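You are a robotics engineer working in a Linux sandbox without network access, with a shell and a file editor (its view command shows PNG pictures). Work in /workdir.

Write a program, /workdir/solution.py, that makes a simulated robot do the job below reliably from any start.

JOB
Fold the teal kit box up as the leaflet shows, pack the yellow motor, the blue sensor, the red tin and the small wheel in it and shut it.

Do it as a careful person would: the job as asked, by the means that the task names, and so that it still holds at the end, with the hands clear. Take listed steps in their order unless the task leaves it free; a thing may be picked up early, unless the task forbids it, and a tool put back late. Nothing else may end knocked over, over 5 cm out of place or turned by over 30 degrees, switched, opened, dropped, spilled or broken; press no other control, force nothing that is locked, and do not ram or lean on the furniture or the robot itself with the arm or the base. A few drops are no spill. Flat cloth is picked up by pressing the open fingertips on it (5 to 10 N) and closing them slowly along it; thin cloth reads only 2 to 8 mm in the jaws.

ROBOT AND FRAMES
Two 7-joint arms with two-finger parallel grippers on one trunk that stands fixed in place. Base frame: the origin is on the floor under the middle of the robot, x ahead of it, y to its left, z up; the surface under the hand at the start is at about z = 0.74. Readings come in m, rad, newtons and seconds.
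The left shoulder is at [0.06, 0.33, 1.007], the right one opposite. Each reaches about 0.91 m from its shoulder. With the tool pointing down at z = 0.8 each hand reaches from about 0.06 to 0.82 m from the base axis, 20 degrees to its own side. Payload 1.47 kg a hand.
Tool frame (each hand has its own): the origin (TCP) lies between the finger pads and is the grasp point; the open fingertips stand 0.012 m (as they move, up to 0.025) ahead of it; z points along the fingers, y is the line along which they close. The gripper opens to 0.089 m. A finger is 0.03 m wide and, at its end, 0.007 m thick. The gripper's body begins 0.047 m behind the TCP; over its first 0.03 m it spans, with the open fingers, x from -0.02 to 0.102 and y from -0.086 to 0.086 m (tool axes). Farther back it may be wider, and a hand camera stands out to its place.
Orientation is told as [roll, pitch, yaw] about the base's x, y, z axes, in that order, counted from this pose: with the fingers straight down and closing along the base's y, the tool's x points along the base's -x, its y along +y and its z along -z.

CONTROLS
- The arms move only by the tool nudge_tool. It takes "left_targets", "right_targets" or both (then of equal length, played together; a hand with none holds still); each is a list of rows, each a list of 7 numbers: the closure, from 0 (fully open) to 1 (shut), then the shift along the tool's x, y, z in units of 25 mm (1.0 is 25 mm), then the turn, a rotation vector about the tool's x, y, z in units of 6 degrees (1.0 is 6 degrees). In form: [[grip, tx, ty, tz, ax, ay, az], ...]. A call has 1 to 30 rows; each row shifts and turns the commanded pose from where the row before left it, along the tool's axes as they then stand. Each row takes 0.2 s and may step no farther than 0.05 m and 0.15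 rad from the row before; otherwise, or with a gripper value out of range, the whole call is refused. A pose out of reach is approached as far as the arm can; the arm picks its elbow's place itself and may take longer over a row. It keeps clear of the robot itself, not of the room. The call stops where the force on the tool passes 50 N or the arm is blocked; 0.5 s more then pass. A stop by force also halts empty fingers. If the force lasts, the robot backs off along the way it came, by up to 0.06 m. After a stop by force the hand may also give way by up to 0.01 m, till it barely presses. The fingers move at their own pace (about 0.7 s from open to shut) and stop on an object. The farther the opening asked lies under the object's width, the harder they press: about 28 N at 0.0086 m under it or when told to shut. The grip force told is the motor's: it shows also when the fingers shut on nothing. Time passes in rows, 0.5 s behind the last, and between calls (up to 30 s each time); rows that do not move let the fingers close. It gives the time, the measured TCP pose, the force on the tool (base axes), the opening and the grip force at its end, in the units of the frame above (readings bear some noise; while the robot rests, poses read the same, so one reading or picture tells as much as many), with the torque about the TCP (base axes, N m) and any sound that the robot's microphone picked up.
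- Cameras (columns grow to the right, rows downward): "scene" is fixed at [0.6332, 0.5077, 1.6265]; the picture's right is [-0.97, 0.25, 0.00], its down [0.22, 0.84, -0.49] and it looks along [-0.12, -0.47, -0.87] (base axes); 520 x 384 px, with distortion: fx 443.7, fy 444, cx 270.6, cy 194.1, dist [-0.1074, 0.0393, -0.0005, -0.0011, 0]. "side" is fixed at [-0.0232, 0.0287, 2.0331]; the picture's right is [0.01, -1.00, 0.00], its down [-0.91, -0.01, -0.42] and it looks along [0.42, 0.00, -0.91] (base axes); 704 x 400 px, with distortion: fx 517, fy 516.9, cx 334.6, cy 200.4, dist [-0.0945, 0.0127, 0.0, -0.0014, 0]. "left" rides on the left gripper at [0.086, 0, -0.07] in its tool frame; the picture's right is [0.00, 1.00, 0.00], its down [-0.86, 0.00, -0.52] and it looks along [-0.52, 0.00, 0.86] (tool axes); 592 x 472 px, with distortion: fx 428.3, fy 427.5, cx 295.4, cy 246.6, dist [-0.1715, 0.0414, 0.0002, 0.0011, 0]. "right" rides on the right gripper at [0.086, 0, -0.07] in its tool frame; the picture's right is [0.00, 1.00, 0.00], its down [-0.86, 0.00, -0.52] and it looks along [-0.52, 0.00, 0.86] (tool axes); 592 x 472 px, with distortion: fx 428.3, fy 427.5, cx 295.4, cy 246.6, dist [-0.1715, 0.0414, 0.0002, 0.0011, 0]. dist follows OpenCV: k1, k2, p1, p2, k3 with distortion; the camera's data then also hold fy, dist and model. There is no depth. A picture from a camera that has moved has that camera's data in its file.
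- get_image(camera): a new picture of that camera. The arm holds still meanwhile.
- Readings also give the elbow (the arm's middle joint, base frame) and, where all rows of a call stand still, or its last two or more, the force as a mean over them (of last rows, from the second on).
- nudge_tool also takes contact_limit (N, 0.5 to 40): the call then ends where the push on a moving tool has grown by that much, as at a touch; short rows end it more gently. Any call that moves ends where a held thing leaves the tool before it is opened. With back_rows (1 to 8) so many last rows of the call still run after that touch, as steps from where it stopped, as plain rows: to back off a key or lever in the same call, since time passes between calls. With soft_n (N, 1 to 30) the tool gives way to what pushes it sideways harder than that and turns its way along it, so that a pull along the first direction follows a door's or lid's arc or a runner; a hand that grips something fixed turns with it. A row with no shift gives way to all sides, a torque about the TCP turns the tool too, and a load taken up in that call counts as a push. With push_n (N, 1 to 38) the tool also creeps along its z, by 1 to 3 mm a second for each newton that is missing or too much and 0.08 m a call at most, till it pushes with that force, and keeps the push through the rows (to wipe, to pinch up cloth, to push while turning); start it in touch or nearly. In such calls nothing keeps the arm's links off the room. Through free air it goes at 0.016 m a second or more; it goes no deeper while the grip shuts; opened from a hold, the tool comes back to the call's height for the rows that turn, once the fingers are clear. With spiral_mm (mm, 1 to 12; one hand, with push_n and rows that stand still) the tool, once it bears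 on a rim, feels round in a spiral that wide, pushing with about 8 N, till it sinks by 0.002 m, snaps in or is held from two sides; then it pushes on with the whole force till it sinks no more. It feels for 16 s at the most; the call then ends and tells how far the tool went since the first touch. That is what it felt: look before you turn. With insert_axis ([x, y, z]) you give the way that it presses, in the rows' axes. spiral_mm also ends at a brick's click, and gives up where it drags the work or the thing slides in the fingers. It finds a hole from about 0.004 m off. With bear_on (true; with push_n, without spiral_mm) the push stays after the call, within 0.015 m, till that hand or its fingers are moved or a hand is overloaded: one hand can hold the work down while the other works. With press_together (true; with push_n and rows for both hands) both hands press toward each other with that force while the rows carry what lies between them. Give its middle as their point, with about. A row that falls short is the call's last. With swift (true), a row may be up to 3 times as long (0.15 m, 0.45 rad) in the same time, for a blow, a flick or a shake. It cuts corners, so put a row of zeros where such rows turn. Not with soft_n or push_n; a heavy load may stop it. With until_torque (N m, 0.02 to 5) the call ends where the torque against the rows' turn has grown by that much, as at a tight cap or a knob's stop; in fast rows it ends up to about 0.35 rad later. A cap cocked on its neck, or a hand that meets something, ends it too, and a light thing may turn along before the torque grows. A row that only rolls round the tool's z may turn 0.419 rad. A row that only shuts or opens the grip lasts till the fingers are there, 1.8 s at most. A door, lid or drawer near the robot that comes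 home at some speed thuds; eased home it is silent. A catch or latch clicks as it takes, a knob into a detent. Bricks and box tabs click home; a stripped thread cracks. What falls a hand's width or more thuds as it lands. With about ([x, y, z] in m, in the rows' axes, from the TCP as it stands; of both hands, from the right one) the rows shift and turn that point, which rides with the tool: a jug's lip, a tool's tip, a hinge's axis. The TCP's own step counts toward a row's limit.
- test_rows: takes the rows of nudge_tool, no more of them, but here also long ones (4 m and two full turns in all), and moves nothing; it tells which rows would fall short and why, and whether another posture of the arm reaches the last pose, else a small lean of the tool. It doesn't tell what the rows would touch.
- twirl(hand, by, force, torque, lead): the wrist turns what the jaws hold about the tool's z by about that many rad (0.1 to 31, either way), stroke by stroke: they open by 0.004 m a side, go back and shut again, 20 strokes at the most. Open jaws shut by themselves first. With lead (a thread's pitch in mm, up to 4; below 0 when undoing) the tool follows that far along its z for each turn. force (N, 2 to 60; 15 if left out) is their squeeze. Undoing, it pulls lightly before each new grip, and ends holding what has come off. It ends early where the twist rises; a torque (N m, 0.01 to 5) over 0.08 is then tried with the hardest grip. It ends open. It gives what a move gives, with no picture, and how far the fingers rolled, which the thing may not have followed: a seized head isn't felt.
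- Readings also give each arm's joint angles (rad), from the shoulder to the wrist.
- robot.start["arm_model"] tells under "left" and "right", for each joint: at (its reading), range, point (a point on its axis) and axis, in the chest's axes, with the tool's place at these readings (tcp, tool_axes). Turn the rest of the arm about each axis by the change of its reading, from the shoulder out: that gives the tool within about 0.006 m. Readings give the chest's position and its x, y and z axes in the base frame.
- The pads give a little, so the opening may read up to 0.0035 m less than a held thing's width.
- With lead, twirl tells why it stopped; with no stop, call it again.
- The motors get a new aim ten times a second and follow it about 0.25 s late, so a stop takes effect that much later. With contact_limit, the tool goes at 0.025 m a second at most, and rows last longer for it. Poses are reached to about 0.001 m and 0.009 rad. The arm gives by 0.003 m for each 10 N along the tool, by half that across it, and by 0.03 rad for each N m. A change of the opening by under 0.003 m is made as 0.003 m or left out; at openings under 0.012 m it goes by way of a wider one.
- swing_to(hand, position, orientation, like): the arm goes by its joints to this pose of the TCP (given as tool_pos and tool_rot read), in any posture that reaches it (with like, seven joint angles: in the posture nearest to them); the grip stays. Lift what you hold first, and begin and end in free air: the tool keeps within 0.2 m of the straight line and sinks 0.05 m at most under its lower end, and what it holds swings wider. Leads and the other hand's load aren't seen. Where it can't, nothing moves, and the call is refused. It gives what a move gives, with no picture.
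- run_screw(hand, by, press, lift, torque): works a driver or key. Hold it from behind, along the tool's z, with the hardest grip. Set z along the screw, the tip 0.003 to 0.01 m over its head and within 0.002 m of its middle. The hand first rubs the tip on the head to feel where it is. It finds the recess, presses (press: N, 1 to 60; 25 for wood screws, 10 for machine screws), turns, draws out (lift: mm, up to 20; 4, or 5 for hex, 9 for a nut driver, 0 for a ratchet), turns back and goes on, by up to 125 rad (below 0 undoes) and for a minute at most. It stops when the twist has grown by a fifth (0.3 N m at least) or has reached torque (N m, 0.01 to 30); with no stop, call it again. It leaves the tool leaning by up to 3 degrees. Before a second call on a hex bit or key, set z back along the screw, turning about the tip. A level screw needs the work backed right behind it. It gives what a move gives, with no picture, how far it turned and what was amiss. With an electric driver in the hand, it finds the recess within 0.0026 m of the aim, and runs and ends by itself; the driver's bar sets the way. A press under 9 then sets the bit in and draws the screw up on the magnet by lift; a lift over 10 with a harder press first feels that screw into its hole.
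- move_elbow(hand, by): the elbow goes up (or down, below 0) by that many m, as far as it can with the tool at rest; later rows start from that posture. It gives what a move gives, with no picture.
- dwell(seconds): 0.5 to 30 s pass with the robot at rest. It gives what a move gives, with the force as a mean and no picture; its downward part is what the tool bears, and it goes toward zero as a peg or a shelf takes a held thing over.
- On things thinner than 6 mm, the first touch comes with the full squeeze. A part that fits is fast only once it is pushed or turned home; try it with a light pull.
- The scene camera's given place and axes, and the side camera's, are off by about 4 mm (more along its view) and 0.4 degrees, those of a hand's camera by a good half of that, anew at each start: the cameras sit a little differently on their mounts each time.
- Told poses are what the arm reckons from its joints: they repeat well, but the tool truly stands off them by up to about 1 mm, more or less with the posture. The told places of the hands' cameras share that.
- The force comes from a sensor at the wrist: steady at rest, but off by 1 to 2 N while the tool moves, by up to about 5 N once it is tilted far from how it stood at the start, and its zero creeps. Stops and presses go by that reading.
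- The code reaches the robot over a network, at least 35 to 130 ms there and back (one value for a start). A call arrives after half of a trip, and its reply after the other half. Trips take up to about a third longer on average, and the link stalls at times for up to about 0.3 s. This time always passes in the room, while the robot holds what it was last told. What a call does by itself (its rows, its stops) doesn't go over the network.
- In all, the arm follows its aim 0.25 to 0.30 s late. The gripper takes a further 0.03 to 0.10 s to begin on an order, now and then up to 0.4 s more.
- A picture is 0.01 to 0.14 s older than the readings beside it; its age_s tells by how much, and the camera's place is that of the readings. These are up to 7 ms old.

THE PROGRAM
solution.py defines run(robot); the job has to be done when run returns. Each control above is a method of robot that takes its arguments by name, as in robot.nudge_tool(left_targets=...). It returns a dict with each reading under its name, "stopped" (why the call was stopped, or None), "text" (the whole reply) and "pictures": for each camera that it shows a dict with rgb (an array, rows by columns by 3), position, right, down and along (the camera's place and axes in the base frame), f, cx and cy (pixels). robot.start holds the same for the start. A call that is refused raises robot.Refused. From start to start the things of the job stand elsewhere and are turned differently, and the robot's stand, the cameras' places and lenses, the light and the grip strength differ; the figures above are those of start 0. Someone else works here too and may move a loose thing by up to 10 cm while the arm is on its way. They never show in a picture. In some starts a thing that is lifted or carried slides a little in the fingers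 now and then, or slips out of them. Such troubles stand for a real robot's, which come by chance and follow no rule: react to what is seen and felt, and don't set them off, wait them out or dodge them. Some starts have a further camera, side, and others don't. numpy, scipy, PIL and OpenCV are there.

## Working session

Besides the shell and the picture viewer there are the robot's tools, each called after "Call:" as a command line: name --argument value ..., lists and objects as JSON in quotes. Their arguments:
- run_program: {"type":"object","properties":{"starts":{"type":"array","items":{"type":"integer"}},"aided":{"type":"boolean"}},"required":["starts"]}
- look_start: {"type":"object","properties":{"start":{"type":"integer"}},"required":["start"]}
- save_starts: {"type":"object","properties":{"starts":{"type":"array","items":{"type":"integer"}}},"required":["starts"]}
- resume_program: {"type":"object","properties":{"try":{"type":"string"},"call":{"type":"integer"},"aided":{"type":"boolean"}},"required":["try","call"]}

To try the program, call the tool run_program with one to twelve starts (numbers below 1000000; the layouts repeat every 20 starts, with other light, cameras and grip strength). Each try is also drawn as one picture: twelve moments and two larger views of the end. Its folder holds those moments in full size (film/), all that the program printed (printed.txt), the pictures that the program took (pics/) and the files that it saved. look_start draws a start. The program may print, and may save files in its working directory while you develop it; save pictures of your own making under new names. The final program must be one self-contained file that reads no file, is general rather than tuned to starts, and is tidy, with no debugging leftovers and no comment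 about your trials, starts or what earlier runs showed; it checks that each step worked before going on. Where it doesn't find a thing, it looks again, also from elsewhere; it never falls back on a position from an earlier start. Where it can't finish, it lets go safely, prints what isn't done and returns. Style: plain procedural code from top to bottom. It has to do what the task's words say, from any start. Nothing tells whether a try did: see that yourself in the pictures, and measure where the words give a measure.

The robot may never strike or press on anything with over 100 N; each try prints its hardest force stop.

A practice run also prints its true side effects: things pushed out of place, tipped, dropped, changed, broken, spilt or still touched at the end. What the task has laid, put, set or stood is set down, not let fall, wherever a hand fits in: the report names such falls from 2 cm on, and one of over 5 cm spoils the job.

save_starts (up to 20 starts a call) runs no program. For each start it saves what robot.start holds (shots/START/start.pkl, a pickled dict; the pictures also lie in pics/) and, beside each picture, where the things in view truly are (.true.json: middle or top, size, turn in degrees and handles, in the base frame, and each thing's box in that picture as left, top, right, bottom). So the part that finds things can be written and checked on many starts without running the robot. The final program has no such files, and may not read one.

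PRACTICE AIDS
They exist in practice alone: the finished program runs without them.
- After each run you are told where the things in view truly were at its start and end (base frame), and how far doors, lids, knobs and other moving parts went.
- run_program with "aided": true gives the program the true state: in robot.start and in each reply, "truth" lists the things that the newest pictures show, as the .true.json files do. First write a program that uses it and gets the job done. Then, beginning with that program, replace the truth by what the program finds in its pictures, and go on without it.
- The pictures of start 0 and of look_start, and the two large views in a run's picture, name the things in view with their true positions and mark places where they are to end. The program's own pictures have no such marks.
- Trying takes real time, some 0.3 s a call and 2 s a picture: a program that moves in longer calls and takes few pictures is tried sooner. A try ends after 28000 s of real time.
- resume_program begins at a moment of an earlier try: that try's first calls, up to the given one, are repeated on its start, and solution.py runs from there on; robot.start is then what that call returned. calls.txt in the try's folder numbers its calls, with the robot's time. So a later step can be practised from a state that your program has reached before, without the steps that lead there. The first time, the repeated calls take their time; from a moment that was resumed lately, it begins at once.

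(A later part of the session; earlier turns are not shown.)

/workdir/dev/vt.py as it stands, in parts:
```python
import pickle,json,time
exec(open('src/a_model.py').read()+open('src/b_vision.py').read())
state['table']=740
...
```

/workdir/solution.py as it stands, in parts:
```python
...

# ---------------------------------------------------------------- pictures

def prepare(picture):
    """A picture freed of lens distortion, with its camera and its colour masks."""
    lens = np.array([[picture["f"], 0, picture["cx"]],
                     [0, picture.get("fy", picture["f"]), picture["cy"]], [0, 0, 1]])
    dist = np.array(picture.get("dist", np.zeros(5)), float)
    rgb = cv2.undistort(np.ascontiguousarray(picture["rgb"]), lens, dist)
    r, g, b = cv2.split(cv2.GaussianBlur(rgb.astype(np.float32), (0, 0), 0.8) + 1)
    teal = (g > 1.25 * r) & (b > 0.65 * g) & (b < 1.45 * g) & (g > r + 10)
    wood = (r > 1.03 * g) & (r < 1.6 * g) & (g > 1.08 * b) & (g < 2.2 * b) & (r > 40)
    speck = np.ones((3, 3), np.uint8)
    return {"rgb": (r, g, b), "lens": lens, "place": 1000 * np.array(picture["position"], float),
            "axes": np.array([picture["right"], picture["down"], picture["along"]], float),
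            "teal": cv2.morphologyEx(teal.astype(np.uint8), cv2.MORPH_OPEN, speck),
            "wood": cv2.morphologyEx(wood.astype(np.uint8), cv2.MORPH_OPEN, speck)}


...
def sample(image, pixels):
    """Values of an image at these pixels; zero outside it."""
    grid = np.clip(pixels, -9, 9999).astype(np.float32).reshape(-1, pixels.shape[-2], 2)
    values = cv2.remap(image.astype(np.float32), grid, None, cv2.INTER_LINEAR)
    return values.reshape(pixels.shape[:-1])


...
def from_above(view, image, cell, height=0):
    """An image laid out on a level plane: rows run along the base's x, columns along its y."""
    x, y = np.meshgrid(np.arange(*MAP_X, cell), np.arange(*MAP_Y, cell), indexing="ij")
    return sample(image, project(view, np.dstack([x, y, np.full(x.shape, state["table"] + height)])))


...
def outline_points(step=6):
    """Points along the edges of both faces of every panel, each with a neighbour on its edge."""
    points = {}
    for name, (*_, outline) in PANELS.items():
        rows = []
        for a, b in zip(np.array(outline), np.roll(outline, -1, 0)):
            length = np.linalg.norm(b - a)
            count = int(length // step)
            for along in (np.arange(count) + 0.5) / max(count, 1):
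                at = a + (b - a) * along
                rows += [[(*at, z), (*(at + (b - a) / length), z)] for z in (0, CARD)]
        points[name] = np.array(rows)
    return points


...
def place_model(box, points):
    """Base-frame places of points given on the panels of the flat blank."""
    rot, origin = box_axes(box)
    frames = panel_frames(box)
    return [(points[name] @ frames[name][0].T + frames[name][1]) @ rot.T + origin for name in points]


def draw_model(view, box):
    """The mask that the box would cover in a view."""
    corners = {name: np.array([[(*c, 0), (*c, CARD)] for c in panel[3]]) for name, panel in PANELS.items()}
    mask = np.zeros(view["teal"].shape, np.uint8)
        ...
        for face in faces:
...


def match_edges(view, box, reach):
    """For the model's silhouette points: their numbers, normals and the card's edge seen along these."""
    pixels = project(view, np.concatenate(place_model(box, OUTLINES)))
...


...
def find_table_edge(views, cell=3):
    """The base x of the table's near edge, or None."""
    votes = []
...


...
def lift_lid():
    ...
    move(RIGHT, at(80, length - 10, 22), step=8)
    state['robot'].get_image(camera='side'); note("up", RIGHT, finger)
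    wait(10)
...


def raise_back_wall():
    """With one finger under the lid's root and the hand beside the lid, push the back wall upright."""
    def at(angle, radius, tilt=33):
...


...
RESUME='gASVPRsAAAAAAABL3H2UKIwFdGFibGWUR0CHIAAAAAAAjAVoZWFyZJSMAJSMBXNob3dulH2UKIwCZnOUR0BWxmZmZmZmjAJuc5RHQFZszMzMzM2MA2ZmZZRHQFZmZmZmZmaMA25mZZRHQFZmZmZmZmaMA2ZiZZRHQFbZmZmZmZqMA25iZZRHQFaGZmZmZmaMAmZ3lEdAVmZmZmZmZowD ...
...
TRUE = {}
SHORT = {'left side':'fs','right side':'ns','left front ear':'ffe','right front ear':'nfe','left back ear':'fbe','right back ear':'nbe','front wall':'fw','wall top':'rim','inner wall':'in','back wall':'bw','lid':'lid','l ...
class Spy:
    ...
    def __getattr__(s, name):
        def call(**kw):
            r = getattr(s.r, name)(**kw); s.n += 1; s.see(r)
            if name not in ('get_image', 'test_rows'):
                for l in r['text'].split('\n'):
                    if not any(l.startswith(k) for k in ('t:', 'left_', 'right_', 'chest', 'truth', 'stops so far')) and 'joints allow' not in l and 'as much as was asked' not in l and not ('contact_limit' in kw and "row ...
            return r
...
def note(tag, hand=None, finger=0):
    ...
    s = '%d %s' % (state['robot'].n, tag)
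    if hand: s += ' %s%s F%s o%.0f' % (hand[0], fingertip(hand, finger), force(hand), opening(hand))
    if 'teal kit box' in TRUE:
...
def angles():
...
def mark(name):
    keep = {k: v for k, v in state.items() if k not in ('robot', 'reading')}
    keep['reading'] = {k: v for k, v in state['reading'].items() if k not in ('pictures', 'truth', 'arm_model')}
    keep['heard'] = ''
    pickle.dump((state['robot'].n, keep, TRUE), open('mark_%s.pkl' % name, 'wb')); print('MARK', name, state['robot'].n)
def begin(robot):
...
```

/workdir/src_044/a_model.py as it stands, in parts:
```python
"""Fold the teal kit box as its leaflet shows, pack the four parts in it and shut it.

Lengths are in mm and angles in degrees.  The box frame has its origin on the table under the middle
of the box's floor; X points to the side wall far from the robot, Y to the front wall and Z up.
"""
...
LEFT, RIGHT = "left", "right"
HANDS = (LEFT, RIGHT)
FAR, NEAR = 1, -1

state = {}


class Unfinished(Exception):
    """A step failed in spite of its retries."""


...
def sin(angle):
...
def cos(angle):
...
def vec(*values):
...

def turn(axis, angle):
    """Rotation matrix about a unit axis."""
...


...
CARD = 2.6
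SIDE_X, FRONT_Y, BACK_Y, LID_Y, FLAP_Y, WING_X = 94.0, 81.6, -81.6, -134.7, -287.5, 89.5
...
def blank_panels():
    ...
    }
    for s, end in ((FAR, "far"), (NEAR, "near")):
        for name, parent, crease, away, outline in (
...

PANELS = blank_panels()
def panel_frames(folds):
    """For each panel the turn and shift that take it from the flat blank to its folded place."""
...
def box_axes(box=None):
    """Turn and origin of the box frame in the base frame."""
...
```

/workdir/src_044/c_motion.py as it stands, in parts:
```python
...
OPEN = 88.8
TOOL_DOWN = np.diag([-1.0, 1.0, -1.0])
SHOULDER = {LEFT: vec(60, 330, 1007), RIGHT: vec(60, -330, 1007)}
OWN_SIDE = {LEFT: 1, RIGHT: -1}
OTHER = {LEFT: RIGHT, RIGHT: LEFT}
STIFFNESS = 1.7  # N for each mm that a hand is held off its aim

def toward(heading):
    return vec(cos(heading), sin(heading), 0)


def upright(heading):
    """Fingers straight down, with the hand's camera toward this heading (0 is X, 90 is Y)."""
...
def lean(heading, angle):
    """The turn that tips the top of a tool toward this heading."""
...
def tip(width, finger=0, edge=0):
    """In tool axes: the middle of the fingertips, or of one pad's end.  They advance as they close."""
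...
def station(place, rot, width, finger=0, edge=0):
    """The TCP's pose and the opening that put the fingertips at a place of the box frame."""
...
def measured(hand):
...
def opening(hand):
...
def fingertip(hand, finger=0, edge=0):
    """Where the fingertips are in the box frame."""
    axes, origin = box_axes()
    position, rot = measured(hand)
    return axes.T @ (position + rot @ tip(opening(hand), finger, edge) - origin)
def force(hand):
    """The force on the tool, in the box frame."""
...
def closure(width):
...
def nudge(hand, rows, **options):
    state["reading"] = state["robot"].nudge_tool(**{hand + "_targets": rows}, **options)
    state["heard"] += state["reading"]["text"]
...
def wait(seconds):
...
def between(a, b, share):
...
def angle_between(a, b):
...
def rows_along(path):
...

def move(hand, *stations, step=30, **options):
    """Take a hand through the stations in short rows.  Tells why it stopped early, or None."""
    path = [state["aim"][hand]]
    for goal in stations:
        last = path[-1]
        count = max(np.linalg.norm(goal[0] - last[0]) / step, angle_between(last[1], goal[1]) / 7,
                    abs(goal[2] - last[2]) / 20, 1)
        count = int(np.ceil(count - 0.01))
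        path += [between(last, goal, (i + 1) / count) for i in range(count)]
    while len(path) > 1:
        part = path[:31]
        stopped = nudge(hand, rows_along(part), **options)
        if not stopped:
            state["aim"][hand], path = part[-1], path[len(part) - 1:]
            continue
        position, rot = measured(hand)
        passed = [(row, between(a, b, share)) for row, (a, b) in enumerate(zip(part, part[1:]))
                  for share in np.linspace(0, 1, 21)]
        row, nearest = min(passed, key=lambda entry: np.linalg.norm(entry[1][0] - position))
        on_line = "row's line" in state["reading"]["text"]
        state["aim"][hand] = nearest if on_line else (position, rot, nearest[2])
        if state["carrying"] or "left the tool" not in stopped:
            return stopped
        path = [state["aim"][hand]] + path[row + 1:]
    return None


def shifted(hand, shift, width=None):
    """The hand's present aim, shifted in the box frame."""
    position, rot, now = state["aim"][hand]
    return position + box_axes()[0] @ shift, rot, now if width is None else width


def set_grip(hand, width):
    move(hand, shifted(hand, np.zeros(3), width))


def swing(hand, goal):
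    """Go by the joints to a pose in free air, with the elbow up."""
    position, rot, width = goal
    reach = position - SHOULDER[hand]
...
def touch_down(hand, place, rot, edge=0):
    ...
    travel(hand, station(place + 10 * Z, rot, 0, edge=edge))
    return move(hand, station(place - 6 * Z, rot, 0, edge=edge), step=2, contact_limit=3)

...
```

View /workdir/dev/a.png

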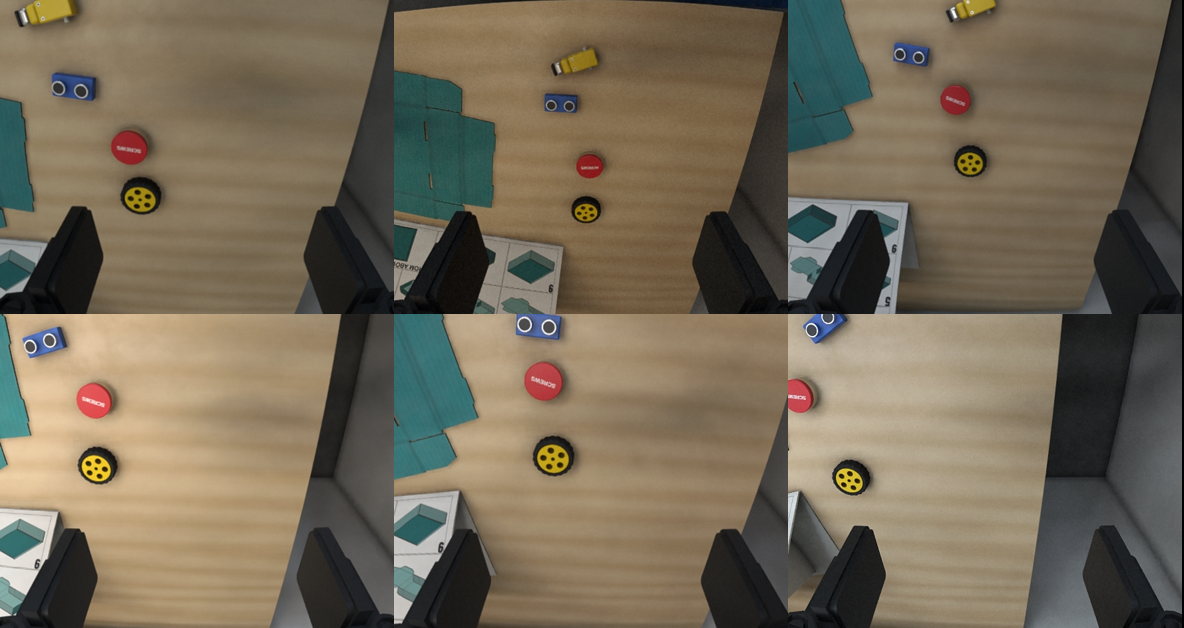

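```bash
cd /workdir && python3 - <<'E'
s=open('src/a_model.py').read()
s=s.replace('''class Unfinished(Exception):
    """A step failed in spite of its retries."""''','''class Setback(Exception):
    """A step did not work."""''')
s=s.replace('''FAR, NEAR = 1, -1
''','''FAR, NEAR = 1, -1
FRONT, BACK = 1, -1
SIDE_NAME = {FAR: "far", NEAR: "near"}
END_NAME = {FRONT: "front", BACK: "back"}
''')
s=s.replace('''    for s, end in ((FAR, "far"), (NEAR, "near")):''','''    for s, end in SIDE_NAME.items():''')
s=s.replace('''def turn(axis, angle):''','''def toward(heading):
    return vec(cos(heading), sin(heading), 0)


def turn(axis, angle):''')
open('src/a_model.py','w').write(s)
E
cat > src/b_vision.py <<'E'

# ---------------------------------------------------------------- pictures

MAP_X, MAP_Y = (50, 950), (-700, 650)
MOUNT_SPREAD = [2.5, 2.5, 2.5, 0.25, 0.25, 0.25]
POSE_SPREAD = {"x": 20, "y": 20, "yaw": 6}


def prepare(picture, camera):
    """A picture freed of lens distortion, with its camera and its colour masks."""
    lens = np.array([[picture["f"], 0, picture["cx"]],
                     [0, picture.get("fy", picture["f"]), picture["cy"]], [0, 0, 1]])
    dist = np.array(picture.get("dist", np.zeros(5)), float)
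    rgb = cv2.undistort(np.ascontiguousarray(picture["rgb"]), lens, dist)
    r, g, b = cv2.split(cv2.GaussianBlur(rgb.astype(np.float32), (0, 0), 0.8) + 1)
    masks = {"teal": (g > 1.25 * r) & (b > 0.65 * g) & (b < 1.45 * g) & (g > r + 10),
             "wood": (r > 1.03 * g) & (r < 1.6 * g) & (g > 1.08 * b) & (g < 2.2 * b) & (r > 40)}
    view = {name: cv2.morphologyEx(mask.astype(np.uint8), cv2.MORPH_OPEN, np.ones((3, 3), np.uint8))
            for name, mask in masks.items()}
    return {**view, "rgb": (r, g, b), "lens": lens, "camera": camera,
            "place": 1000 * np.array(picture["position"], float),
            "axes": np.array([picture["right"], picture["down"], picture["along"]], float)}


def project(view, points):
    """Pixels of base-frame points, allowing for how the camera truly sits on its mount."""
    mount = state["mounts"].get(view["camera"], np.zeros(6))
    local = ((points - view["place"]) @ view["axes"].T - mount[:3]) @ turn(mount[3:], 1)
    local[..., 2] = np.maximum(local[..., 2], 1)
    return (local / local[..., 2:]) @ view["lens"][:2].T


def sample(image, pixels):
    """Values of an image at these pixels; zero outside it."""
    grid = np.clip(pixels, -9, 9999).astype(np.float32).reshape(-1, pixels.shape[-2], 2)
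    values = cv2.remap(image.astype(np.float32), grid, None, cv2.INTER_LINEAR)
    return values.reshape(pixels.shape[:-1])


def from_above(view, image, cell, height=0):
    """An image laid out on a level plane: rows run along the base's x, columns along its y."""
    x, y = np.meshgrid(np.arange(*MAP_X, cell), np.arange(*MAP_Y, cell), indexing="ij")
    return sample(image, project(view, np.dstack([x, y, np.full(x.shape, state["table"] + height)])))


def outline_points(step=6):
    """Points along the edges of both faces of every panel, each with a neighbour on its edge."""
    points = {}
    for name, (*_, outline) in PANELS.items():
        rows = []
        for a, b in zip(np.array(outline), np.roll(outline, -1, 0)):
            length = np.linalg.norm(b - a)
            count = int(length // step)
            for along in (np.arange(count) + 0.5) / max(count, 1):
                at = a + (b - a) * along
                rows += [[(*at, z), (*(at + (b - a) / length), z)] for z in (0, CARD)]
        points[name] = np.array(rows)
    return points


OUTLINES = outline_points()
CORNERS = {name: np.array([[(*c, 0), (*c, CARD)] for c in panel[3]]) for name, panel in PANELS.items()}


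def place_model(box, points):
    """Base-frame places of points given on the panels of the flat blank."""
    rot, origin = box_axes(box)
    frames = panel_frames(box)
    return [(points[name] @ frames[name][0].T + frames[name][1]) @ rot.T + origin for name in points]


def draw_model(view, box):
    """The mask that the box would cover in a view."""
    mask = np.zeros(view["teal"].shape, np.uint8)
    for panel in place_model(box, CORNERS):
        pixels = np.round(np.clip(project(view, panel), -9999, 9999) * 16).astype(np.int32)
        rims = np.concatenate([pixels, np.roll(pixels, -1, 0)[:, ::-1]], 1)
        for face in (pixels[:, 0], pixels[:, 1], *rims):
            cv2.fillPoly(mask, [np.ascontiguousarray(face)], 1, shift=4)
    return mask


def search_box(views, box, yaws, cell=4):
    """Rough pose of the box: where its footprint best covers teal and is ringed by bare table."""
    teal = sum(from_above(view, view["teal"], cell) for view in views)
    wood = sum(from_above(view, view["wood"], cell) for view in views)
    half = 360 // cell
    evidence = np.pad((teal - wood) / np.maximum(teal + wood, 1), half).astype(np.float32)
    found = []
    for yaw in yaws:
        shape = np.zeros((2 * half + 1, 2 * half + 1), np.uint8)
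        for panel in place_model({**box, "x": 0, "y": 0, "yaw": yaw}, CORNERS):
            cv2.fillPoly(shape, [np.round(panel[:, 0, 1::-1] / cell + half).astype(np.int32)], 1)
        ring = cv2.dilate(shape, np.ones((9, 9), np.uint8)) - shape
        scores = cv2.matchTemplate(evidence, shape.astype(np.float32) - ring, cv2.TM_CCORR)
        _, score, _, (col, row) = cv2.minMaxLoc(scores)
        found.append((score, MAP_X[0] + row * cell, MAP_Y[0] + col * cell, yaw))
    return {**box, **dict(zip(POSE_SPREAD, max(found)[1:]))}


def scan_fold(views, box, name):
    """Rough angle of a panel: the one that covers most teal and least table, near the expected one."""
    def merit(angle):
        covered = sum(np.sum(draw_model(view, {**box, name: angle}) * (view["teal"] - view["wood"].astype(int)))
                      for view in views)
        return covered - 4 * abs(angle - box.get(name, 0))
    return max([box.get(name, 0), *range(-40, 111, 8)], key=merit)


def match_edges(view, box, reach):
    """For the model's silhouette points: their numbers, normals and the card's edge seen along these."""
    pixels = project(view, np.concatenate(place_model(box, OUTLINES)))
    at, tangent = pixels[:, 0], pixels[:, 1] - pixels[:, 0]
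    normal = tangent[:, ::-1] * [1, -1] / (np.linalg.norm(tangent, axis=1, keepdims=True) + 1e-9)
    mask = draw_model(view, box)
    normal *= np.sign(sample(mask, at - 2 * normal) - sample(mask, at + 2 * normal))[:, None]
    size = view["teal"].shape[::-1]
    clear = (sample(mask, at + 1.6 * normal) < 0.3) & (sample(mask, at + 7 * normal) < 0.1)
    other_face = at.reshape(-1, 2, 2)[:, ::-1].reshape(-1, 2)
    outermost = np.sum((at - other_face) * normal, 1) > 0
    index = np.flatnonzero(clear & outermost & np.all((at > 6) & (at < np.subtract(size, 6)), 1))
    if len(index) == 0:
        return index, np.zeros((0, 2)), np.zeros((0, 2))
    at, normal = at[index], normal[index]
    steps = np.arange(-reach - 4, reach + 4.1, 0.5)
    line = at[:, None] + steps[:, None] * normal[:, None]
    r, g, _ = view["rgb"]
    teal, wood, redness = sample(view["teal"], line), sample(view["wood"], line), sample(r - g, line)
    crossing = (teal[:, :-16] > 0.5) & (wood[:, 16:] > 0.5)
    slope = (redness[:, 9:-7] - redness[:, 7:-9]) * crossing
    peak = np.argmax(slope * (1 - 0.5 * np.abs(steps[8:-8]) / reach), 1)
    weight = np.maximum(slope, 0) * (np.abs(np.arange(slope.shape[1]) - peak[:, None]) <= 3)
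    offset = weight @ steps[8:-8] / (weight.sum(1) + 1e-9)
    seen = slope.max(1) > 2
    return index[seen], normal[seen], (at + offset[:, None] * normal)[seen]


def fit_box(views, box, panels=(), cameras=()):
    """Fit the box's pose, these panels' angles and these cameras' mounts to the card's edges."""
    names = [*POSE_SPREAD, *panels]
    spread = np.array([*POSE_SPREAD.values(), *[15] * len(panels), *MOUNT_SPREAD * len(cameras)], float)
    values = first = np.array([box.get(name, 0) for name in names] + [0] * 6 * len(cameras), float)

    def adopt(trial):
        state["mounts"].update(zip(cameras, trial[len(names):].reshape(-1, 6)))
        return {**box, **dict(zip(names, map(float, trial)))}

    def misfit(trial):
        points = np.concatenate(place_model(adopt(trial), OUTLINES))[:, 0]
        errors = [np.sum((project(view, points[index]) - seen) * normal, 1)
                  for view, (index, normal, seen) in zip(views, matches)]
        return np.concatenate(errors + [2 * (trial - first) / spread])

    for reach in (24, 16, 10, 6, 4):
        matches = [match_edges(view, adopt(values), reach) for view in views]
        values = least_squares(misfit, values, loss="cauchy", f_scale=reach / 4, x_scale=spread,
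                               max_nfev=8).x
    return adopt(values)


def agreement(view, box):
    """How many of the model's edge points are seen where they should be, and how much of it shows table."""
    index, normal, seen = match_edges(view, box, 4)
    at = project(view, np.concatenate(place_model(box, OUTLINES))[index, 0])
    inside = cv2.erode(draw_model(view, box), np.ones((7, 7), np.uint8))
    return (int(np.sum(np.abs(np.sum((at - seen) * normal, 1)) < 2.5)),
            np.sum(inside & view["wood"]) / max(np.sum(inside), 1))


def fits(view, box):
    edges, bare = agreement(view, box)
    return edges >= 30 and bare < 0.03


def find_table_edge(views, cell=3):
    """The base x of the table's near edge, or None."""
    votes = []
    for view in views:
        wood = from_above(view, view["wood"], cell)
        light = from_above(view, view["rgb"][1], cell)
        known = from_above(view, np.maximum(view["wood"], view["teal"]), cell)
        inside = from_above(view, cv2.erode((view["rgb"][1] > 2).astype(np.uint8), np.ones((5, 5))), cell)
        step = (wood[4:] > 0.5) & (wood[2:-2] > 0.5) & (known[1:-3] <= 0.5) & (known[:-4] < 0.5) \
            & (inside[:-4] > 0.9) & (light[:-4] < 0.8 * light[4:])
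        votes.append(step.sum(1))
    votes = np.convolve(np.sum(votes, 0), np.ones(3), "same")
    votes[(500 - MAP_X[0]) // cell:] = 0
    return MAP_X[0] + cell * (np.argmax(votes) + 1.5) if votes.max() > 40 else None

E
python3 - <<'E'
s=open('/workdir/src/c_motion.py').read()
s=s.replace('''def toward(heading):
    return vec(cos(heading), sin(heading), 0)


''','')
a=s.index('def move(hand'); 
s=s[:a]+'''def move(hand, *stations, step=30, **options):
    """Take a hand through the stations in short rows.  Tells whether a contact limit ended that."""
    path = [state["aim"][hand]]
    for goal in stations:
        last = path[-1]
        count = max(np.linalg.norm(goal[0] - last[0]) / step, angle_between(last[1], goal[1]) / 7,
                    abs(goal[2] - last[2]) / 20, 1)
        count = int(np.ceil(count - 0.01))
        path += [between(last, goal, (i + 1) / count) for i in range(count)]
    while len(path) > 1:
        part = path[:31]
        stopped = nudge(hand, rows_along(part), **options)
        if not stopped:
            state["aim"][hand], path = part[-1], path[len(part) - 1:]
            continue
        position, rot = measured(hand)
        passed = [(row, between(a, b, share)) for row, (a, b) in enumerate(zip(part, part[1:]))
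                  for share in np.linspace(0, 1, 21)]
        row, nearest = min(passed, key=lambda entry: np.linalg.norm(entry[1][0] - position))
        on_line = "row's line" in state["reading"]["text"]
        state["aim"][hand] = nearest if on_line else (position, rot, nearest[2])
        if "left the tool" in stopped and not state["carrying"]:
            path = [state["aim"][hand]] + path[row + 1:]
        elif "contact_limit" in options and "left the tool" not in stopped:
            return True
        else:
            raise Setback(f"the {hand} hand was stopped: {stopped}")
    return False


def shifted(hand, shift, width=None):
    """The hand's present aim, shifted in the box frame."""
    position, rot, now = state["aim"][hand]
    return position + box_axes()[0] @ shift, rot, now if width is None else width


def set_grip(hand, width):
    move(hand, shifted(hand, np.zeros(3), width))


def swing(hand, position, rot):
    """Go by the joints to a pose in free air, with the elbow up."""
    reach = position - SHOULDER[hand]
    bearing = np.arctan2(reach[1], reach[0])
    roll = (bearing - np.arctan2(rot[1, 0], rot[0, 0]) + np.pi) % (2 * np.pi) - np.pi
    sign = -OWN_SIDE[hand]
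    state["reading"] = state["robot"].swing_to(
        hand=hand, position=list(map(float, position / 1000)),
        orientation=list(map(float, Rotation.from_matrix(rot @ TOOL_DOWN).as_euler("xyz"))),
        like=[float(sign * bearing), 0.3, 0.0, 1.9, 0.0, 1.0, float(sign * roll)])
    state["aim"][hand] = (position, rot, state["aim"][hand][2])


def push(hand, newtons, way, **options):
    _, rot, width = state["aim"][hand]
    nudge(hand, [[closure(width), 0, 0, 0, 0, 0, 0]] * 6, push_n=newtons,
          insert_axis=list(map(float, rot.T @ way / np.linalg.norm(way))), **options)


def press(hand, newtons, bias=(0, 0, 0)):
    """Bear down on what the hand touches and keep that push.

    The arm yields away from its shoulder under load, so the push leans toward it."""
    home = (SHOULDER[hand] - measured(hand)[0]) * [1, 1, 0]
    state["pressing"][hand] = 0.47 * home / np.linalg.norm(home) - Z + box_axes()[0] @ bias
    push(hand, newtons, state["pressing"][hand], bear_on=True)


def rise(hand, height=110):
    """Ease off a kept push and lift the fingertips straight up to this height."""
    if hand in state["pressing"]:
        push(hand, 2, state["pressing"].pop(hand))
    for _ in range(2):
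        state["aim"][hand] = (*measured(hand), state["aim"][hand][2])
        gap = height - fingertip(hand)[2]
        if gap > 3:
            move(hand, shifted(hand, min(gap, 10) * Z), shifted(hand, gap * Z), step=20)


def travel(hand, goal, height=110):
    """Go up, across above the box and gently down to a station."""
    rise(hand, height)
    drop = height - (goal[0][2] + goal[1][2] @ tip(goal[2]) - state["table"])
    move(hand, (goal[0] + max(drop, 0) * Z, *goal[1:]), step=40)
    if drop > 0 and move(hand, goal, step=10, contact_limit=8):
        raise Setback(f"something is under the {hand} hand")
    if np.linalg.norm(measured(hand)[0] - goal[0]) > 6:
        raise Setback(f"the {hand} hand did not reach its place")


def touch_down(hand, place, rot, edge=0, margin=8):
    """Set the shut fingertips on what lies at a place."""
    travel(hand, station(place + (margin + 2) * Z, rot, 0, edge=edge))
    if not move(hand, station(place - margin * Z, rot, 0, edge=edge), step=2, contact_limit=3):
        raise Setback(f"the {hand} hand found nothing to bear on")


def parking(hand):
    return vec(400, 340 * OWN_SIDE[hand], state["table"] + 290), upright(90 * OWN_SIDE[hand])


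def park(hand):
    position, rot = parking(hand)
    rise(hand, 130)
    move(hand, (position, rot, state["aim"][hand][2]), step=40)


# ---------------------------------------------------------------- looking

def snap(camera):
    return prepare(state["robot"].get_image(camera=camera)["pictures"][camera], camera)


def look(hand, x, y, height, heading):
    """A picture from a hand that stands, fingers down, at this place of the box frame."""
    goal = station(vec(x, y, height), upright(heading), OPEN)
    rise(hand, min(height, 130))
    move(hand, goal, goal, goal, step=40)
    return snap(hand)


def locate(hand, spot, *panels):
    """Measure the box's pose and these panels' angles.  Tells how far the box lay from where it was thought."""
    before = state["box"]
    x, y, height, heading = spot
    for higher, turned in ((0, 0), (60, 0), (100, -30 * OWN_SIDE[hand])):
        view = look(hand, x, y, height + higher, heading + turned)
        box = before
        for searched in (False, True):
            if searched:
                box = search_box([view, snap("scene")], before, before["yaw"] + np.arange(-45, 46, 3))
            box = fit_box([view], box)
            for name in panels:
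                box[name] = scan_fold([view], box, name)
            box = fit_box([view], box, panels)
            if fits(view, box):
                state["box"] = box
                return np.hypot(box["x"] - before["x"], box["y"] - before["y"])
    raise Setback("the box is not seen as it should be")

'''
open('/workdir/src/c_motion.py','w').write(s)
E
cat > src/e_fold.py <<'E'

# ---------------------------------------------------------------- finding the blank

def survey():
    """Find the flat blank, feel the table's height and learn how the hands' cameras sit."""
    for hand in HANDS:
        park(hand)
    for heading in (90, 45, 0):
        if heading != 90:
            for hand in HANDS:
                position, _ = parking(hand)
                move(hand, (position + 80 * X, upright(heading * OWN_SIDE[hand]), OPEN), step=40)
        views = [snap(camera) for camera in (LEFT, RIGHT, "scene")]
        state["box"] = fit_box(views, search_box(views, {}, range(-180, 180, 4)))
        if sum(agreement(view, state["box"])[0] for view in views) > 60:
            break
    else:
        raise Setback("the blank was not found")
    touch_down(RIGHT, CARD * Z, upright(-90 - state["box"]["yaw"] / 2), margin=35)
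    state["table"] += fingertip(RIGHT)[2] - CARD
    views = []
    for hand, y in ((RIGHT, -230), (LEFT, 100)):
        views += [look(hand, 0, y, 240, 90 * OWN_SIDE[hand]), look(hand, 70, y / 2, 270, 0)]
        park(hand)
    box = fit_box(views, search_box(views, {}, state["box"]["yaw"] + np.arange(-45, 46, 3)), cameras=HANDS)
    if not all(fits(view, box) for view in views):
        raise Setback("the pictures of the blank do not agree")
    state["box"] = box
    state["edge"] = find_table_edge(views) or box["x"] - 190


# ---------------------------------------------------------------- folding

def hold_down(hand, x, y, crosswise=False):
    """Pin the card to the table with the shut fingers, leaning to the hand's own side."""
    heading = 90 * OWN_SIDE[hand] - state["box"]["yaw"] / 2
    touch_down(hand, vec(x, y, CARD), lean(heading, 25) @ upright(0 if crosswise else heading),
               0 if crosswise else 15)
    press(hand, 36)


def hold_rim(newtons):
    """Pin the box by the rim of its front wall, clear of the lid's way."""
    touch_down(LEFT, vec(0, 76, 59), lean(90, 22) @ upright(90), -15)
    press(LEFT, newtons, -0.25 * Y)


def confirm_place(hand, spot, *panels):
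    """With the box pinned, make sure that it lay where the holding hand went for it."""
    if locate(hand, spot, *panels) > 8:
        raise Setback("the box has been moved")


def confirm_fold(hand, spot, wanted, *loose):
    """Look at panels just folded.  wanted: name -> (usual angle, least angle that will do)."""
    state["box"].update({name: usual for name, (usual, _) in wanted.items()})
    locate(hand, spot, *wanted, *loose)
    for name, (_, least) in wanted.items():
        if state["box"][name] < least:
            raise Setback(f"the {name} stands at only {state['box'][name]:.0f} degrees")


def panel_arc(camera, crease, outward):
    """Stations of the outer pad's end round a crease, by fold angle, radius and the tool's lean."""
    finger = 1 if cos(camera - 90 - outward) > 0 else -1

    def at(fold, radius, tilt, width=OPEN):
        place = crease + radius * (cos(fold) * toward(outward) + sin(fold) * Z)
        return station(place, lean(outward, tilt) @ upright(camera), width, finger)
    return at, finger


def lift_edge(hand, camera, crease, outward, length, tilt=22, most=16, clear=8):
    """Press an open finger on a flat panel's edge and lift that by friction, until the pad is behind it."""
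    at, finger = panel_arc(camera, crease + 8 * Z, outward)
    travel(hand, at(0, length + clear, 3))
    if not move(hand, shifted(hand, -13 * Z), step=2, contact_limit=2):
        raise Setback("there is no table beside the card's edge")
    at, _ = panel_arc(camera, vec(*crease[:2], fingertip(hand, finger)[2] - 0.3), outward)
    move(hand, at(0, length + clear - 1, 3), at(0, length - 5, 3), step=2)
    radius, reached = length - 5, 0
    for fold, newtons in ((0, 10), (7, 13), (15, 16), (27, 16)):
        move(hand, *[at(a, radius, 3) for a in np.linspace(reached, fold, 5)[1:]])
        reached = fold
        for _ in range(2):
            missing = min(newtons, most) - np.hypot(force(hand) @ toward(outward), force(hand)[2] * (fold > 0))
            if missing > 1 and radius > length - 17:
                radius -= min(missing / STIFFNESS, 4)
                move(hand, at(fold, radius, 3), step=1.5)
    move(hand, *[at(a, np.interp(a, (45, 70), (radius, length - 10)), np.interp(a, (40, 70), (3, tilt)))
                 for a in np.linspace(30, 70, 14)], step=6)


def fold_panel(hand, camera, crease, outward, length, angle, tilt=22, width=OPEN):
    """Lift a flat panel and hold it folded to this angle; its crease keeps three fifths of that."""
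    lift_edge(hand, camera, crease, outward, length, tilt)
    at, finger = panel_arc(camera, crease + CARD / 2 * Z, outward)

    def arc(first, last, count):
        return [at(fold, length - 9, tilt, np.interp(fold, (70, 100), (OPEN, width)))
                for fold in np.linspace(first, last, count)]
    aim = angle - 3
    move(hand, *arc(75, aim, 14), step=8)
    for _ in range(10):
        wait(3)
        reached = fingertip(hand, finger) - crease - CARD / 2 * Z
        missing = angle - np.degrees(np.arctan2(reached[2], reached @ toward(outward)))
        if missing < 1:
            break
        aim += np.clip(min(0.7 * missing, 15 - np.linalg.norm(force(hand))), 0, 6)
        move(hand, *arc(aim, aim, 1), step=2)
    wait(15)
    move(hand, *arc(aim, min(55, angle / 2), 10), step=10)


def ears_of(side):
    return [f"{SIDE_NAME[side]} {end} ear" for end in END_NAME.values()]


def fold_side(side):
    """One hand pins the floor while the other folds a side wall up."""
    yaw = state["box"]["yaw"]
    hand = LEFT if side == NEAR and yaw < 8 or side == FAR and yaw > 8 else RIGHT
    own = OWN_SIDE[hand]
    spot = (side * 40, own * 150, 220, 90 * own)
    hold_down(OTHER[hand], -side * 30, -own * 28)
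    confirm_place(hand, spot)
    fold_panel(hand, 90 * own, vec(side * SIDE_X, own * 35, 0), 90 - side * 90, 53.3, 152)
    state["box"].update(dict.fromkeys(ears_of(side), -20))
    confirm_fold(hand, spot, {SIDE_NAME[side] + " side": (90, 80)}, *ears_of(side))
    for hand in HANDS:
        park(hand)


def pinch(place, rot):
    """Take a standing wall between the left hand's fingers."""
    travel(LEFT, station(place, rot, 45))
    move(LEFT, station(place, rot, 0))
    set_grip(LEFT, 0)


def bring_box(side):
    """Slide the blank by its standing side wall to where both hands reach all of it, square to the robot."""
    goal = {"x": state["edge"] + 174, "y": -100, "yaw": 0}
    place = vec(side * SIDE_X, 0, 30)
    pinch(place, upright(90))
    state["box"].update(goal)
    move(LEFT, station(place + Z, upright(90), 0), step=8)
    set_grip(LEFT, 40)
    if locate(LEFT, (0, 150, 220, 90), SIDE_NAME[side] + " side", *ears_of(side)) > 12 \
            or abs(state["box"]["yaw"]) > 5:
        raise Setback("the blank did not follow the hand")
    park(LEFT)


def fold_ear(hand, side, end):
    """Sweep the shut fingertips round an ear's crease, low down, until it lies near its side wall."""
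    def at(fold):
        along, normal = vec(-side * sin(fold), end * cos(fold), 0), vec(side * cos(fold), end * sin(fold), 0)
        place = vec(side * (SIDE_X + 1), end * 79, 14) + 40 * along \
            + (1.3 + 15 * abs(cos(fold)) + 7 * abs(sin(fold))) * normal
        rot = lean(90 - 90 * side, np.interp(fold, (60, 160), (0, -8))) @ lean(90 * end, 24 * max(sin(fold), 0))
        return station(place, rot @ upright(0), 0)
    travel(hand, at(-62), 85)
    move(hand, *[at(fold) for fold in np.linspace(-50, 160, 22)], step=8)
    wait(3)
    move(hand, *[at(fold) for fold in np.linspace(150, 60, 8)], step=12)


def square_side(side):
    """Push a side wall upright; its crease's friction then keeps it at the steep end of its play."""
    at, _ = panel_arc(90, vec(side * SIDE_X, 45, CARD / 2), 90 - 90 * side)
    travel(LEFT, at(50, 52, 10), 85)
    move(LEFT, *[at(fold, 44, 10) for fold in (60, 75, 90)], step=5)
    move(LEFT, at(75, 46, 10), at(55, 52, 10), step=3)


def fold_front_ears():
    spot = (0, 150, 220, 90)
    hold_down(RIGHT, 0, -60)
    confirm_place(LEFT, spot, "near side", "far side")
    for side in (NEAR, FAR):
        fold_ear(LEFT, side, FRONT)
    for side in (NEAR, FAR):
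        square_side(side)
    confirm_fold(LEFT, spot, {"near side": (90, 85), "far side": (90, 85),
                              "near front ear": (90, 70), "far front ear": (90, 70)})


def raise_front_wall():
    lift_edge(LEFT, 0, vec(0, 138.5, 0), 90, 55.5)
    at, _ = panel_arc(0, vec(0, FRONT_Y, CARD / 2), 90)
    move(LEFT, *[at(fold, np.interp(fold, (35, 70), (86, 93)), 22) for fold in np.linspace(35, 105, 18)], step=9)
    move(LEFT, *[at(fold, 95, 22) for fold in np.linspace(100, 45, 8)], step=14)
    confirm_fold(LEFT, (60, 170, 230, 0), {"front": (45, 25)}, "rim", "inner")


def roll_inner_wall():
    """Raise the front wall with one finger and roll the inner wall over it, while the other finger backs it."""
    def at(y, z, tilt, outer_y):
        return station(vec(45, y, z), lean(90, tilt) @ upright(0), (outer_y - y) / cos(tilt), 1)

    def over(fold):
        y = np.interp(fold, (40, 65, 85, 135, 180), (85, 84, 93, 87, 77)) - 42 * sin(fold) + 1.3 * cos(fold)
        z = np.interp(fold, (140, 180), (60, 57)) + 42 * cos(fold) + 1.3 * sin(fold)
        outer_y = max(y + 40, 90) if fold < 90 else np.interp(fold, (90, 135, 180), (90, 88, 84))
        return at(y, z, np.interp(fold, (80, 150), (30, 0)), outer_y)
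    rising = [(FRONT_Y + 94 * cos(fold), 94 * sin(fold)) for fold in np.linspace(40, 100, 13)]
    travel(LEFT, at(178, 58, 30, 222), 125)
    move(LEFT, *[at(y, z, 30, y + 44) for y, z in rising], step=9)
    move(LEFT, *[over(fold) for fold in np.linspace(40, 180, 19)], step=4)
    move(LEFT, station(*FRONT_GRIP, 0))
    set_grip(LEFT, 0)


FRONT_GRIP = (vec(50, 78.6, 17), lean(0, 10) @ upright(0))


def click_tabs():
    """With the doubled wall pinched by the left hand, press its rim until the tabs click into their slots."""
    state["heard"] = ""
    touch_down(RIGHT, vec(-62, 77, 58), lean(180, 20) @ upright(-90))
    press(RIGHT, 36, -0.25 * Y)
    for _ in range(6):
        if "click" in state["heard"] or force(LEFT)[2] > 32:
            break
        move(LEFT, shifted(LEFT, -4 * Z), step=1)
    set_grip(LEFT, 30)
    wait(3)
    rise(RIGHT)
    if "click" not in state["heard"]:
        raise Setback("the tabs did not click into their slots")
    state["box"].update(front=90, rim=90, inner=90)
    park(RIGHT)


def fold_front():
    raise_front_wall()
    roll_inner_wall()
    click_tabs()


def fold_back_ears():
    """Slide the box leftward by its front wall and keep hold of it while the back ears go in."""
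    spot = (0, -200, 220, -90)
    pinch(*FRONT_GRIP)
    state["box"]["y"] = 0
    move(LEFT, station(*FRONT_GRIP, 0), step=8)
    locate(RIGHT, spot, "near back ear", "far back ear")
    for side in (NEAR, FAR):
        fold_ear(RIGHT, side, BACK)
    confirm_fold(RIGHT, spot, {"near back ear": (90, 70), "far back ear": (90, 70)})
    park(RIGHT)
    set_grip(LEFT, 40)


def fold_lid_edges():
    """The wings are set upright so that they find their own way in; the flap keeps its spring to hold the lid."""
    spot = (0, -330, 210, -90)
    hold_down(LEFT, 0, -160, crosswise=True)
    confirm_place(RIGHT, spot)
    for side in (FAR, NEAR):
        fold_panel(RIGHT, -90, vec(side * WING_X, -238, 0), 90 - 90 * side, 45.5, 152, 11 + 11 * side, 32)
        confirm_fold(RIGHT, spot, {SIDE_NAME[side] + " wing": (90, 84)})
    fold_panel(RIGHT, 0, vec(0, FLAP_Y, 0), -90, 44.5, 97)
    confirm_fold(RIGHT, spot, {"flap": (56, 35)})


def raise_back_wall():
    """Lift the lid by its far end, then push the back wall up at the lid's root, the hand beside the lid."""
    spot = (110, -170, 290, 0)
    hold_rim(30)
    confirm_place(RIGHT, spot)
    crease, length = vec(0, LID_Y, 0), LID_Y - FLAP_Y + 1.5
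    lift_edge(RIGHT, 0, crease, -90, length, most=8, clear=40)
    at, _ = panel_arc(0, crease, -90)
    move(RIGHT, at(80, length - 10, 22), step=8)
    wait(10)
    move(RIGHT, *[at(fold, length - 10, 22) for fold in np.linspace(75, 40, 6)], at(25, length + 45, 22), step=10)
    rise(RIGHT, 170)
    confirm_fold(RIGHT, spot, {"lid": (32, 20)})

    def behind(angle, radius):
        place = vec(72, BACK_Y - radius * cos(angle), 1.3 + radius * sin(angle))
        return station(place, lean(-90, 33) @ upright(-90), OPEN, 1, -15)
    travel(RIGHT, behind(6, 225), 170)
    move(RIGHT, behind(15, 68), step=8)
    move(RIGHT, *[behind(angle, 66) for angle in np.linspace(19, 104, 18)], step=3)
    wait(15)
    move(RIGHT, *[behind(angle, 66) for angle in np.linspace(104, 45, 10)], behind(35, 130), step=5)
    rise(RIGHT, 260)
    state["box"]["lid"] = 37
    confirm_fold(RIGHT, spot, {"back": (50, 35)}, "lid")
    park(RIGHT)
    park(LEFT)


def shut_lid():
    """The right fingertips lie flat on the lid's root and roll it down, while the left hand tucks the flap in."""
    def on_root(wall):
        hinge = vec(0, BACK_Y - 53.1 * cos(wall), 1.3 + 53.1 * sin(wall))
        return station(hinge + turn(X, 35) @ vec(0, 20, 2), lean(-90, 35) @ upright(-90), 0, edge=-15)

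    def roll(angle):
        position, rot, width = state["aim"][RIGHT]
        axes, origin = box_axes()
        pivot = origin + axes @ vec(0, BACK_Y, 56)
        rolled = axes @ turn(X, -angle) @ axes.T
        move(RIGHT, (pivot + rolled @ (position - pivot), rolled @ rot, width), step=1)

    def at_flap(y, tilt=0):
        return station(vec(0, y, 63 + tilt / 2), lean(90, tilt) @ upright(90), 0, edge=-15)
    hold_rim(25)
    confirm_place(RIGHT, (110, -170, 290, 0), "back", "lid")
    move(RIGHT, station(vec(0, -260, 270), lean(-90, 35) @ upright(-90), 0))
    travel(RIGHT, on_root(20), 100)
    move(RIGHT, *[on_root(wall) for wall in np.linspace(30, 90, 13)], step=4)
    press(RIGHT, 18, 0.15 * Y)
    rise(LEFT, 66)
    move(LEFT, at_flap(120, 22), at_flap(115))
    roll(13)
    move(LEFT, at_flap(70), step=3)
    roll(12)
    move(LEFT, at_flap(100), step=3)
    roll(12)
    wait(3)
    for hand in (RIGHT, LEFT):
        park(hand)
    state["box"].update(back=89, flap=88)
    confirm_fold(LEFT, (0, 200, 150, 90), {"lid": (92, 86)})
    park(LEFT)

E
cat > src/g_main.py <<'E'

# ---------------------------------------------------------------- the job

def fold_sides():
    rot, origin = box_axes()
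    room = min((origin + rot @ vec(-147, y, 0))[0] for y in (35, -35)) - state["edge"]
    first = NEAR if room > 20 else FAR
    fold_side(first)
    bring_box(first)
    fold_side(-first)


def begin(robot):
    state.update(robot=robot, reading=robot.start, table=740.0, box={"x": 450, "y": 0, "yaw": 0}, mounts={},
                 heard="", carrying=False, pressing={})
    state["aim"] = {hand: (*measured(hand), OPEN) for hand in HANDS}
    for hand in HANDS:
        swing(hand, *parking(hand))


STEPS = [survey, fold_sides, fold_front_ears, fold_front, fold_back_ears, fold_lid_edges, raise_back_wall, shut_lid]
E
cat > dev/head.py <<'E'

import pickle, traceback, time
np.set_printoptions(precision=1, suppress=True, linewidth=200)
TRUE = {}
NAMES = {'left side':'far side','right side':'near side','left front ear':'far front ear','right front ear':'near front ear','left back ear':'far back ear','right back ear':'near back ear','front wall':'front','wall top':'rim','inner wall':'inner','back wall':'back','lid':'lid','lid flap':'flap','left lid wing':'far wing','right lid wing':'near wing'}
SHORT = {v: ''.join(w[0] for w in v.split()) if ' ' in v else v for v in NAMES.values()}
LOG = open('log.txt', 'w', buffering=1); SHOWN = {}; LOOKS = []
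def true_box():
    b = TRUE['teal kit box']; A = [(0, 0)]; B = [np.array(b['centre'][:2]) * 1000]
    for n, k in {'back wall': (0, -81.6), 'front wall': (0, 81.6), 'left side': (94, 0.9), 'right side': (-94, 0.9)}.items():
        if n in TRUE and TRUE[n]['n'] == b['n'] and 'pivot' in TRUE[n]: A.append(k); B.append(np.array(TRUE[n]['pivot'][:2]) * 1000)
    A = np.array(A, float); B = np.array(B); a = A - A.mean(0); c = B - B.mean(0)
    yaw = np.degrees(np.arctan2((a[:, 0] * c[:, 1] - a[:, 1] * c[:, 0]).sum(), (a * c).sum())) if len(A) > 3 else (b['yaw'] % 360) - 180
    o = B.mean(0) - turn(Z, yaw)[:2, :2] @ A.mean(0)
    return dict(x=o[0], y=o[1], yaw=yaw, **{v: TRUE[n]['now'] for n, v in NAMES.items() if n in TRUE})
def changes():
    if 'teal kit box' not in TRUE: return ''
    t = true_box(); b = state['box']
    s = ' d(%.0f,%.0f,%.1f)' % (t['x'] - b['x'], t['y'] - b['y'], t['yaw'] - b['yaw'])
    if TRUE['teal kit box']['tilt']: s += ' TILT%g' % TRUE['teal kit box']['tilt']
    for n, k in SHORT.items():
        if n in t and abs(t[n] - SHOWN.get(k, 0)) > 1.4: s += ' %s=%.0f' % (k, t[n]); SHOWN[k] = t[n]
    return s
class Spy:
    def __init__(s, robot, n): s.r = robot; s.n = n; s.start = robot.start; s.Refused = robot.Refused; s.see(robot.start)
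    def see(s, r):
        for t in r.get('truth') or []: TRUE[t['name'].replace('teal kit box ', '')] = dict(t, n=s.n)
    def __getattr__(s, name):
        def call(**kw):
            r = getattr(s.r, name)(**kw); s.n += 1; s.see(r)
            who = [f.name for f in traceback.extract_stack()[:-1] if f.filename.endswith('solution.py') and f.name not in ('nudge', 'run', 'call', 'wrapped', 'attempt')]
            line = '%d %s' % (s.n, '>'.join(who[-3:]))
            if name not in ('get_image', 'test_rows'):
                old = state['reading']; state['reading'] = r
                for h in HANDS:
                    if h + '_targets' in kw or kw.get('hand') == h or (name == 'dwell' and fingertip(h)[2] < 100):
                        line += ' %s%s F%s o%.0f' % (h[0], fingertip(h), force(h), opening(h))
                state['reading'] = old
                for l in r['text'].split('\n'):
                    if not any(l.startswith(k) for k in ('t:', 'left_', 'right_', 'chest', 'truth', 'stops so far')) and 'joints allow' not in l and 'as much as was asked' not in l and not ('contact_limit' in kw and "row's line" in l) and ('push_n' not in kw or 'limit' in l or 'heard' in l):
                        line += '\n   | ' + l[:230]
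            LOG.write(line + changes() + '\n')
            return r
        return call
_snap = snap
def snap(camera):
    picture = state['robot'].get_image(camera=camera)['pictures'][camera]
    LOOKS.append(dict(n=state['robot'].n, camera=camera, picture=picture, box=dict(state['box']), table=state['table'], mounts=dict(state['mounts']),
                      true=true_box() if 'teal kit box' in TRUE else None, items={k: v for k, v in TRUE.items() if k.split()[-1] in ('motor', 'sensor', 'tin', 'wheel')}))
    return prepare(picture, camera)
_locate = locate
def locate(hand, spot, *panels):
    before = dict(state['box']); moved = None
    try: moved = _locate(hand, spot, *panels)
    except Setback as e:
        if not CHEAT: raise
        LOG.write('  LOCATE FAILED %s\n' % e)
    LOOKS[-1]['panels'] = panels; b = state['box']
    s = '  LOCATE %d %s' % (state['robot'].n, [agreement(prepare(l['picture'], l['camera']), b) for l in LOOKS[-1:]])
    if 'teal kit box' in TRUE:
        t = true_box()
        s += ' err(%.1f,%.1f,%.1f) ' % tuple(b[k] - t[k] for k in POSE_SPREAD) + ' '.join('%s %.0f/%.0f' % (SHORT[p], b[p], t.get(p, -99)) for p in panels)
        if CHEAT: state['box'] = {**b, **t}; moved = np.hypot(t['x'] - before['x'], t['y'] - before['y'])
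    LOG.write(s + '\n')
    return moved
def mark(name):
    keep = {k: v for k, v in state.items() if k not in ('robot', 'reading')}
    keep['reading'] = {k: v for k, v in state['reading'].items() if k not in ('pictures', 'truth', 'arm_model')}
    keep['heard'] = ''
    pickle.dump((state['robot'].n, keep, TRUE), open('mark_%s.pkl' % name, 'wb'))
def run(robot):
    steps = STEPS; done = []
    try:
        if RESUME:
            import base64
            n, keep, T = pickle.loads(base64.b64decode(RESUME)); TRUE.update(T); state.update(keep); state['robot'] = Spy(robot, n)
            steps = STEPS[[s.__name__ for s in STEPS].index(FIRST):]
        else:
            begin(Spy(robot, 0))
        for step in steps:
            mark(step.__name__); LOG.write('== %s\n' % step.__name__)
            step(); done.append(step.__name__)
            if step is survey: LOG.write('  SURVEY table %.1f edge %.0f %s %s\n' % (state['table'], state['edge'], changes(), state['mounts']))
            if step.__name__ == LAST: break
    except Exception as e:
        LOG.write(traceback.format_exc()); print('FAILED after', done[-1:], state['robot'].n, repr(e)[:200])
    pickle.dump(LOOKS, open('looks.pkl', 'wb'))
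    if 'teal kit box' in TRUE: t = true_box(); print('ALL', ' '.join('%s=%.0f' % (k, t[n]) for n, k in SHORT.items() if n in t))
E
cat > dev/mk.py <<'E'
#!/usr/bin/env python3
"""mk.py [cheat] [last=step] [from=try:step]: build dev solution.py;  mk.py final: build the plain one"""
import sys,glob,base64,pickle
src=''.join(open(f).read() for f in sorted(glob.glob('/workdir/src/*.py')))
A=dict((a.split('=')+[1])[:2] for a in sys.argv[1:])
if 'final' in A: code=src
else:
    res='None'; first=None
    if 'from' in A:
        t,first=A['from'].split(':')
        f=glob.glob(f'/workdir/runs/{t}*/**/mark_{first}.pkl',recursive=True)[0]
        d=open(f,'rb').read(); res=repr(base64.b64encode(d).decode()); print('try',f.split('/')[3],'call',pickle.loads(d)[0])
    code=src+f'\nRESUME={res}\nFIRST={first!r}\nLAST={A.get("last")!r}\nCHEAT={"cheat" in A}\n'+open('/workdir/dev/head.py').read()
compile(code,'solution.py','exec'); open('/workdir/solution.py','w').write(code)
E
python3 dev/mk.py cheat
```

```text
(no output)
```

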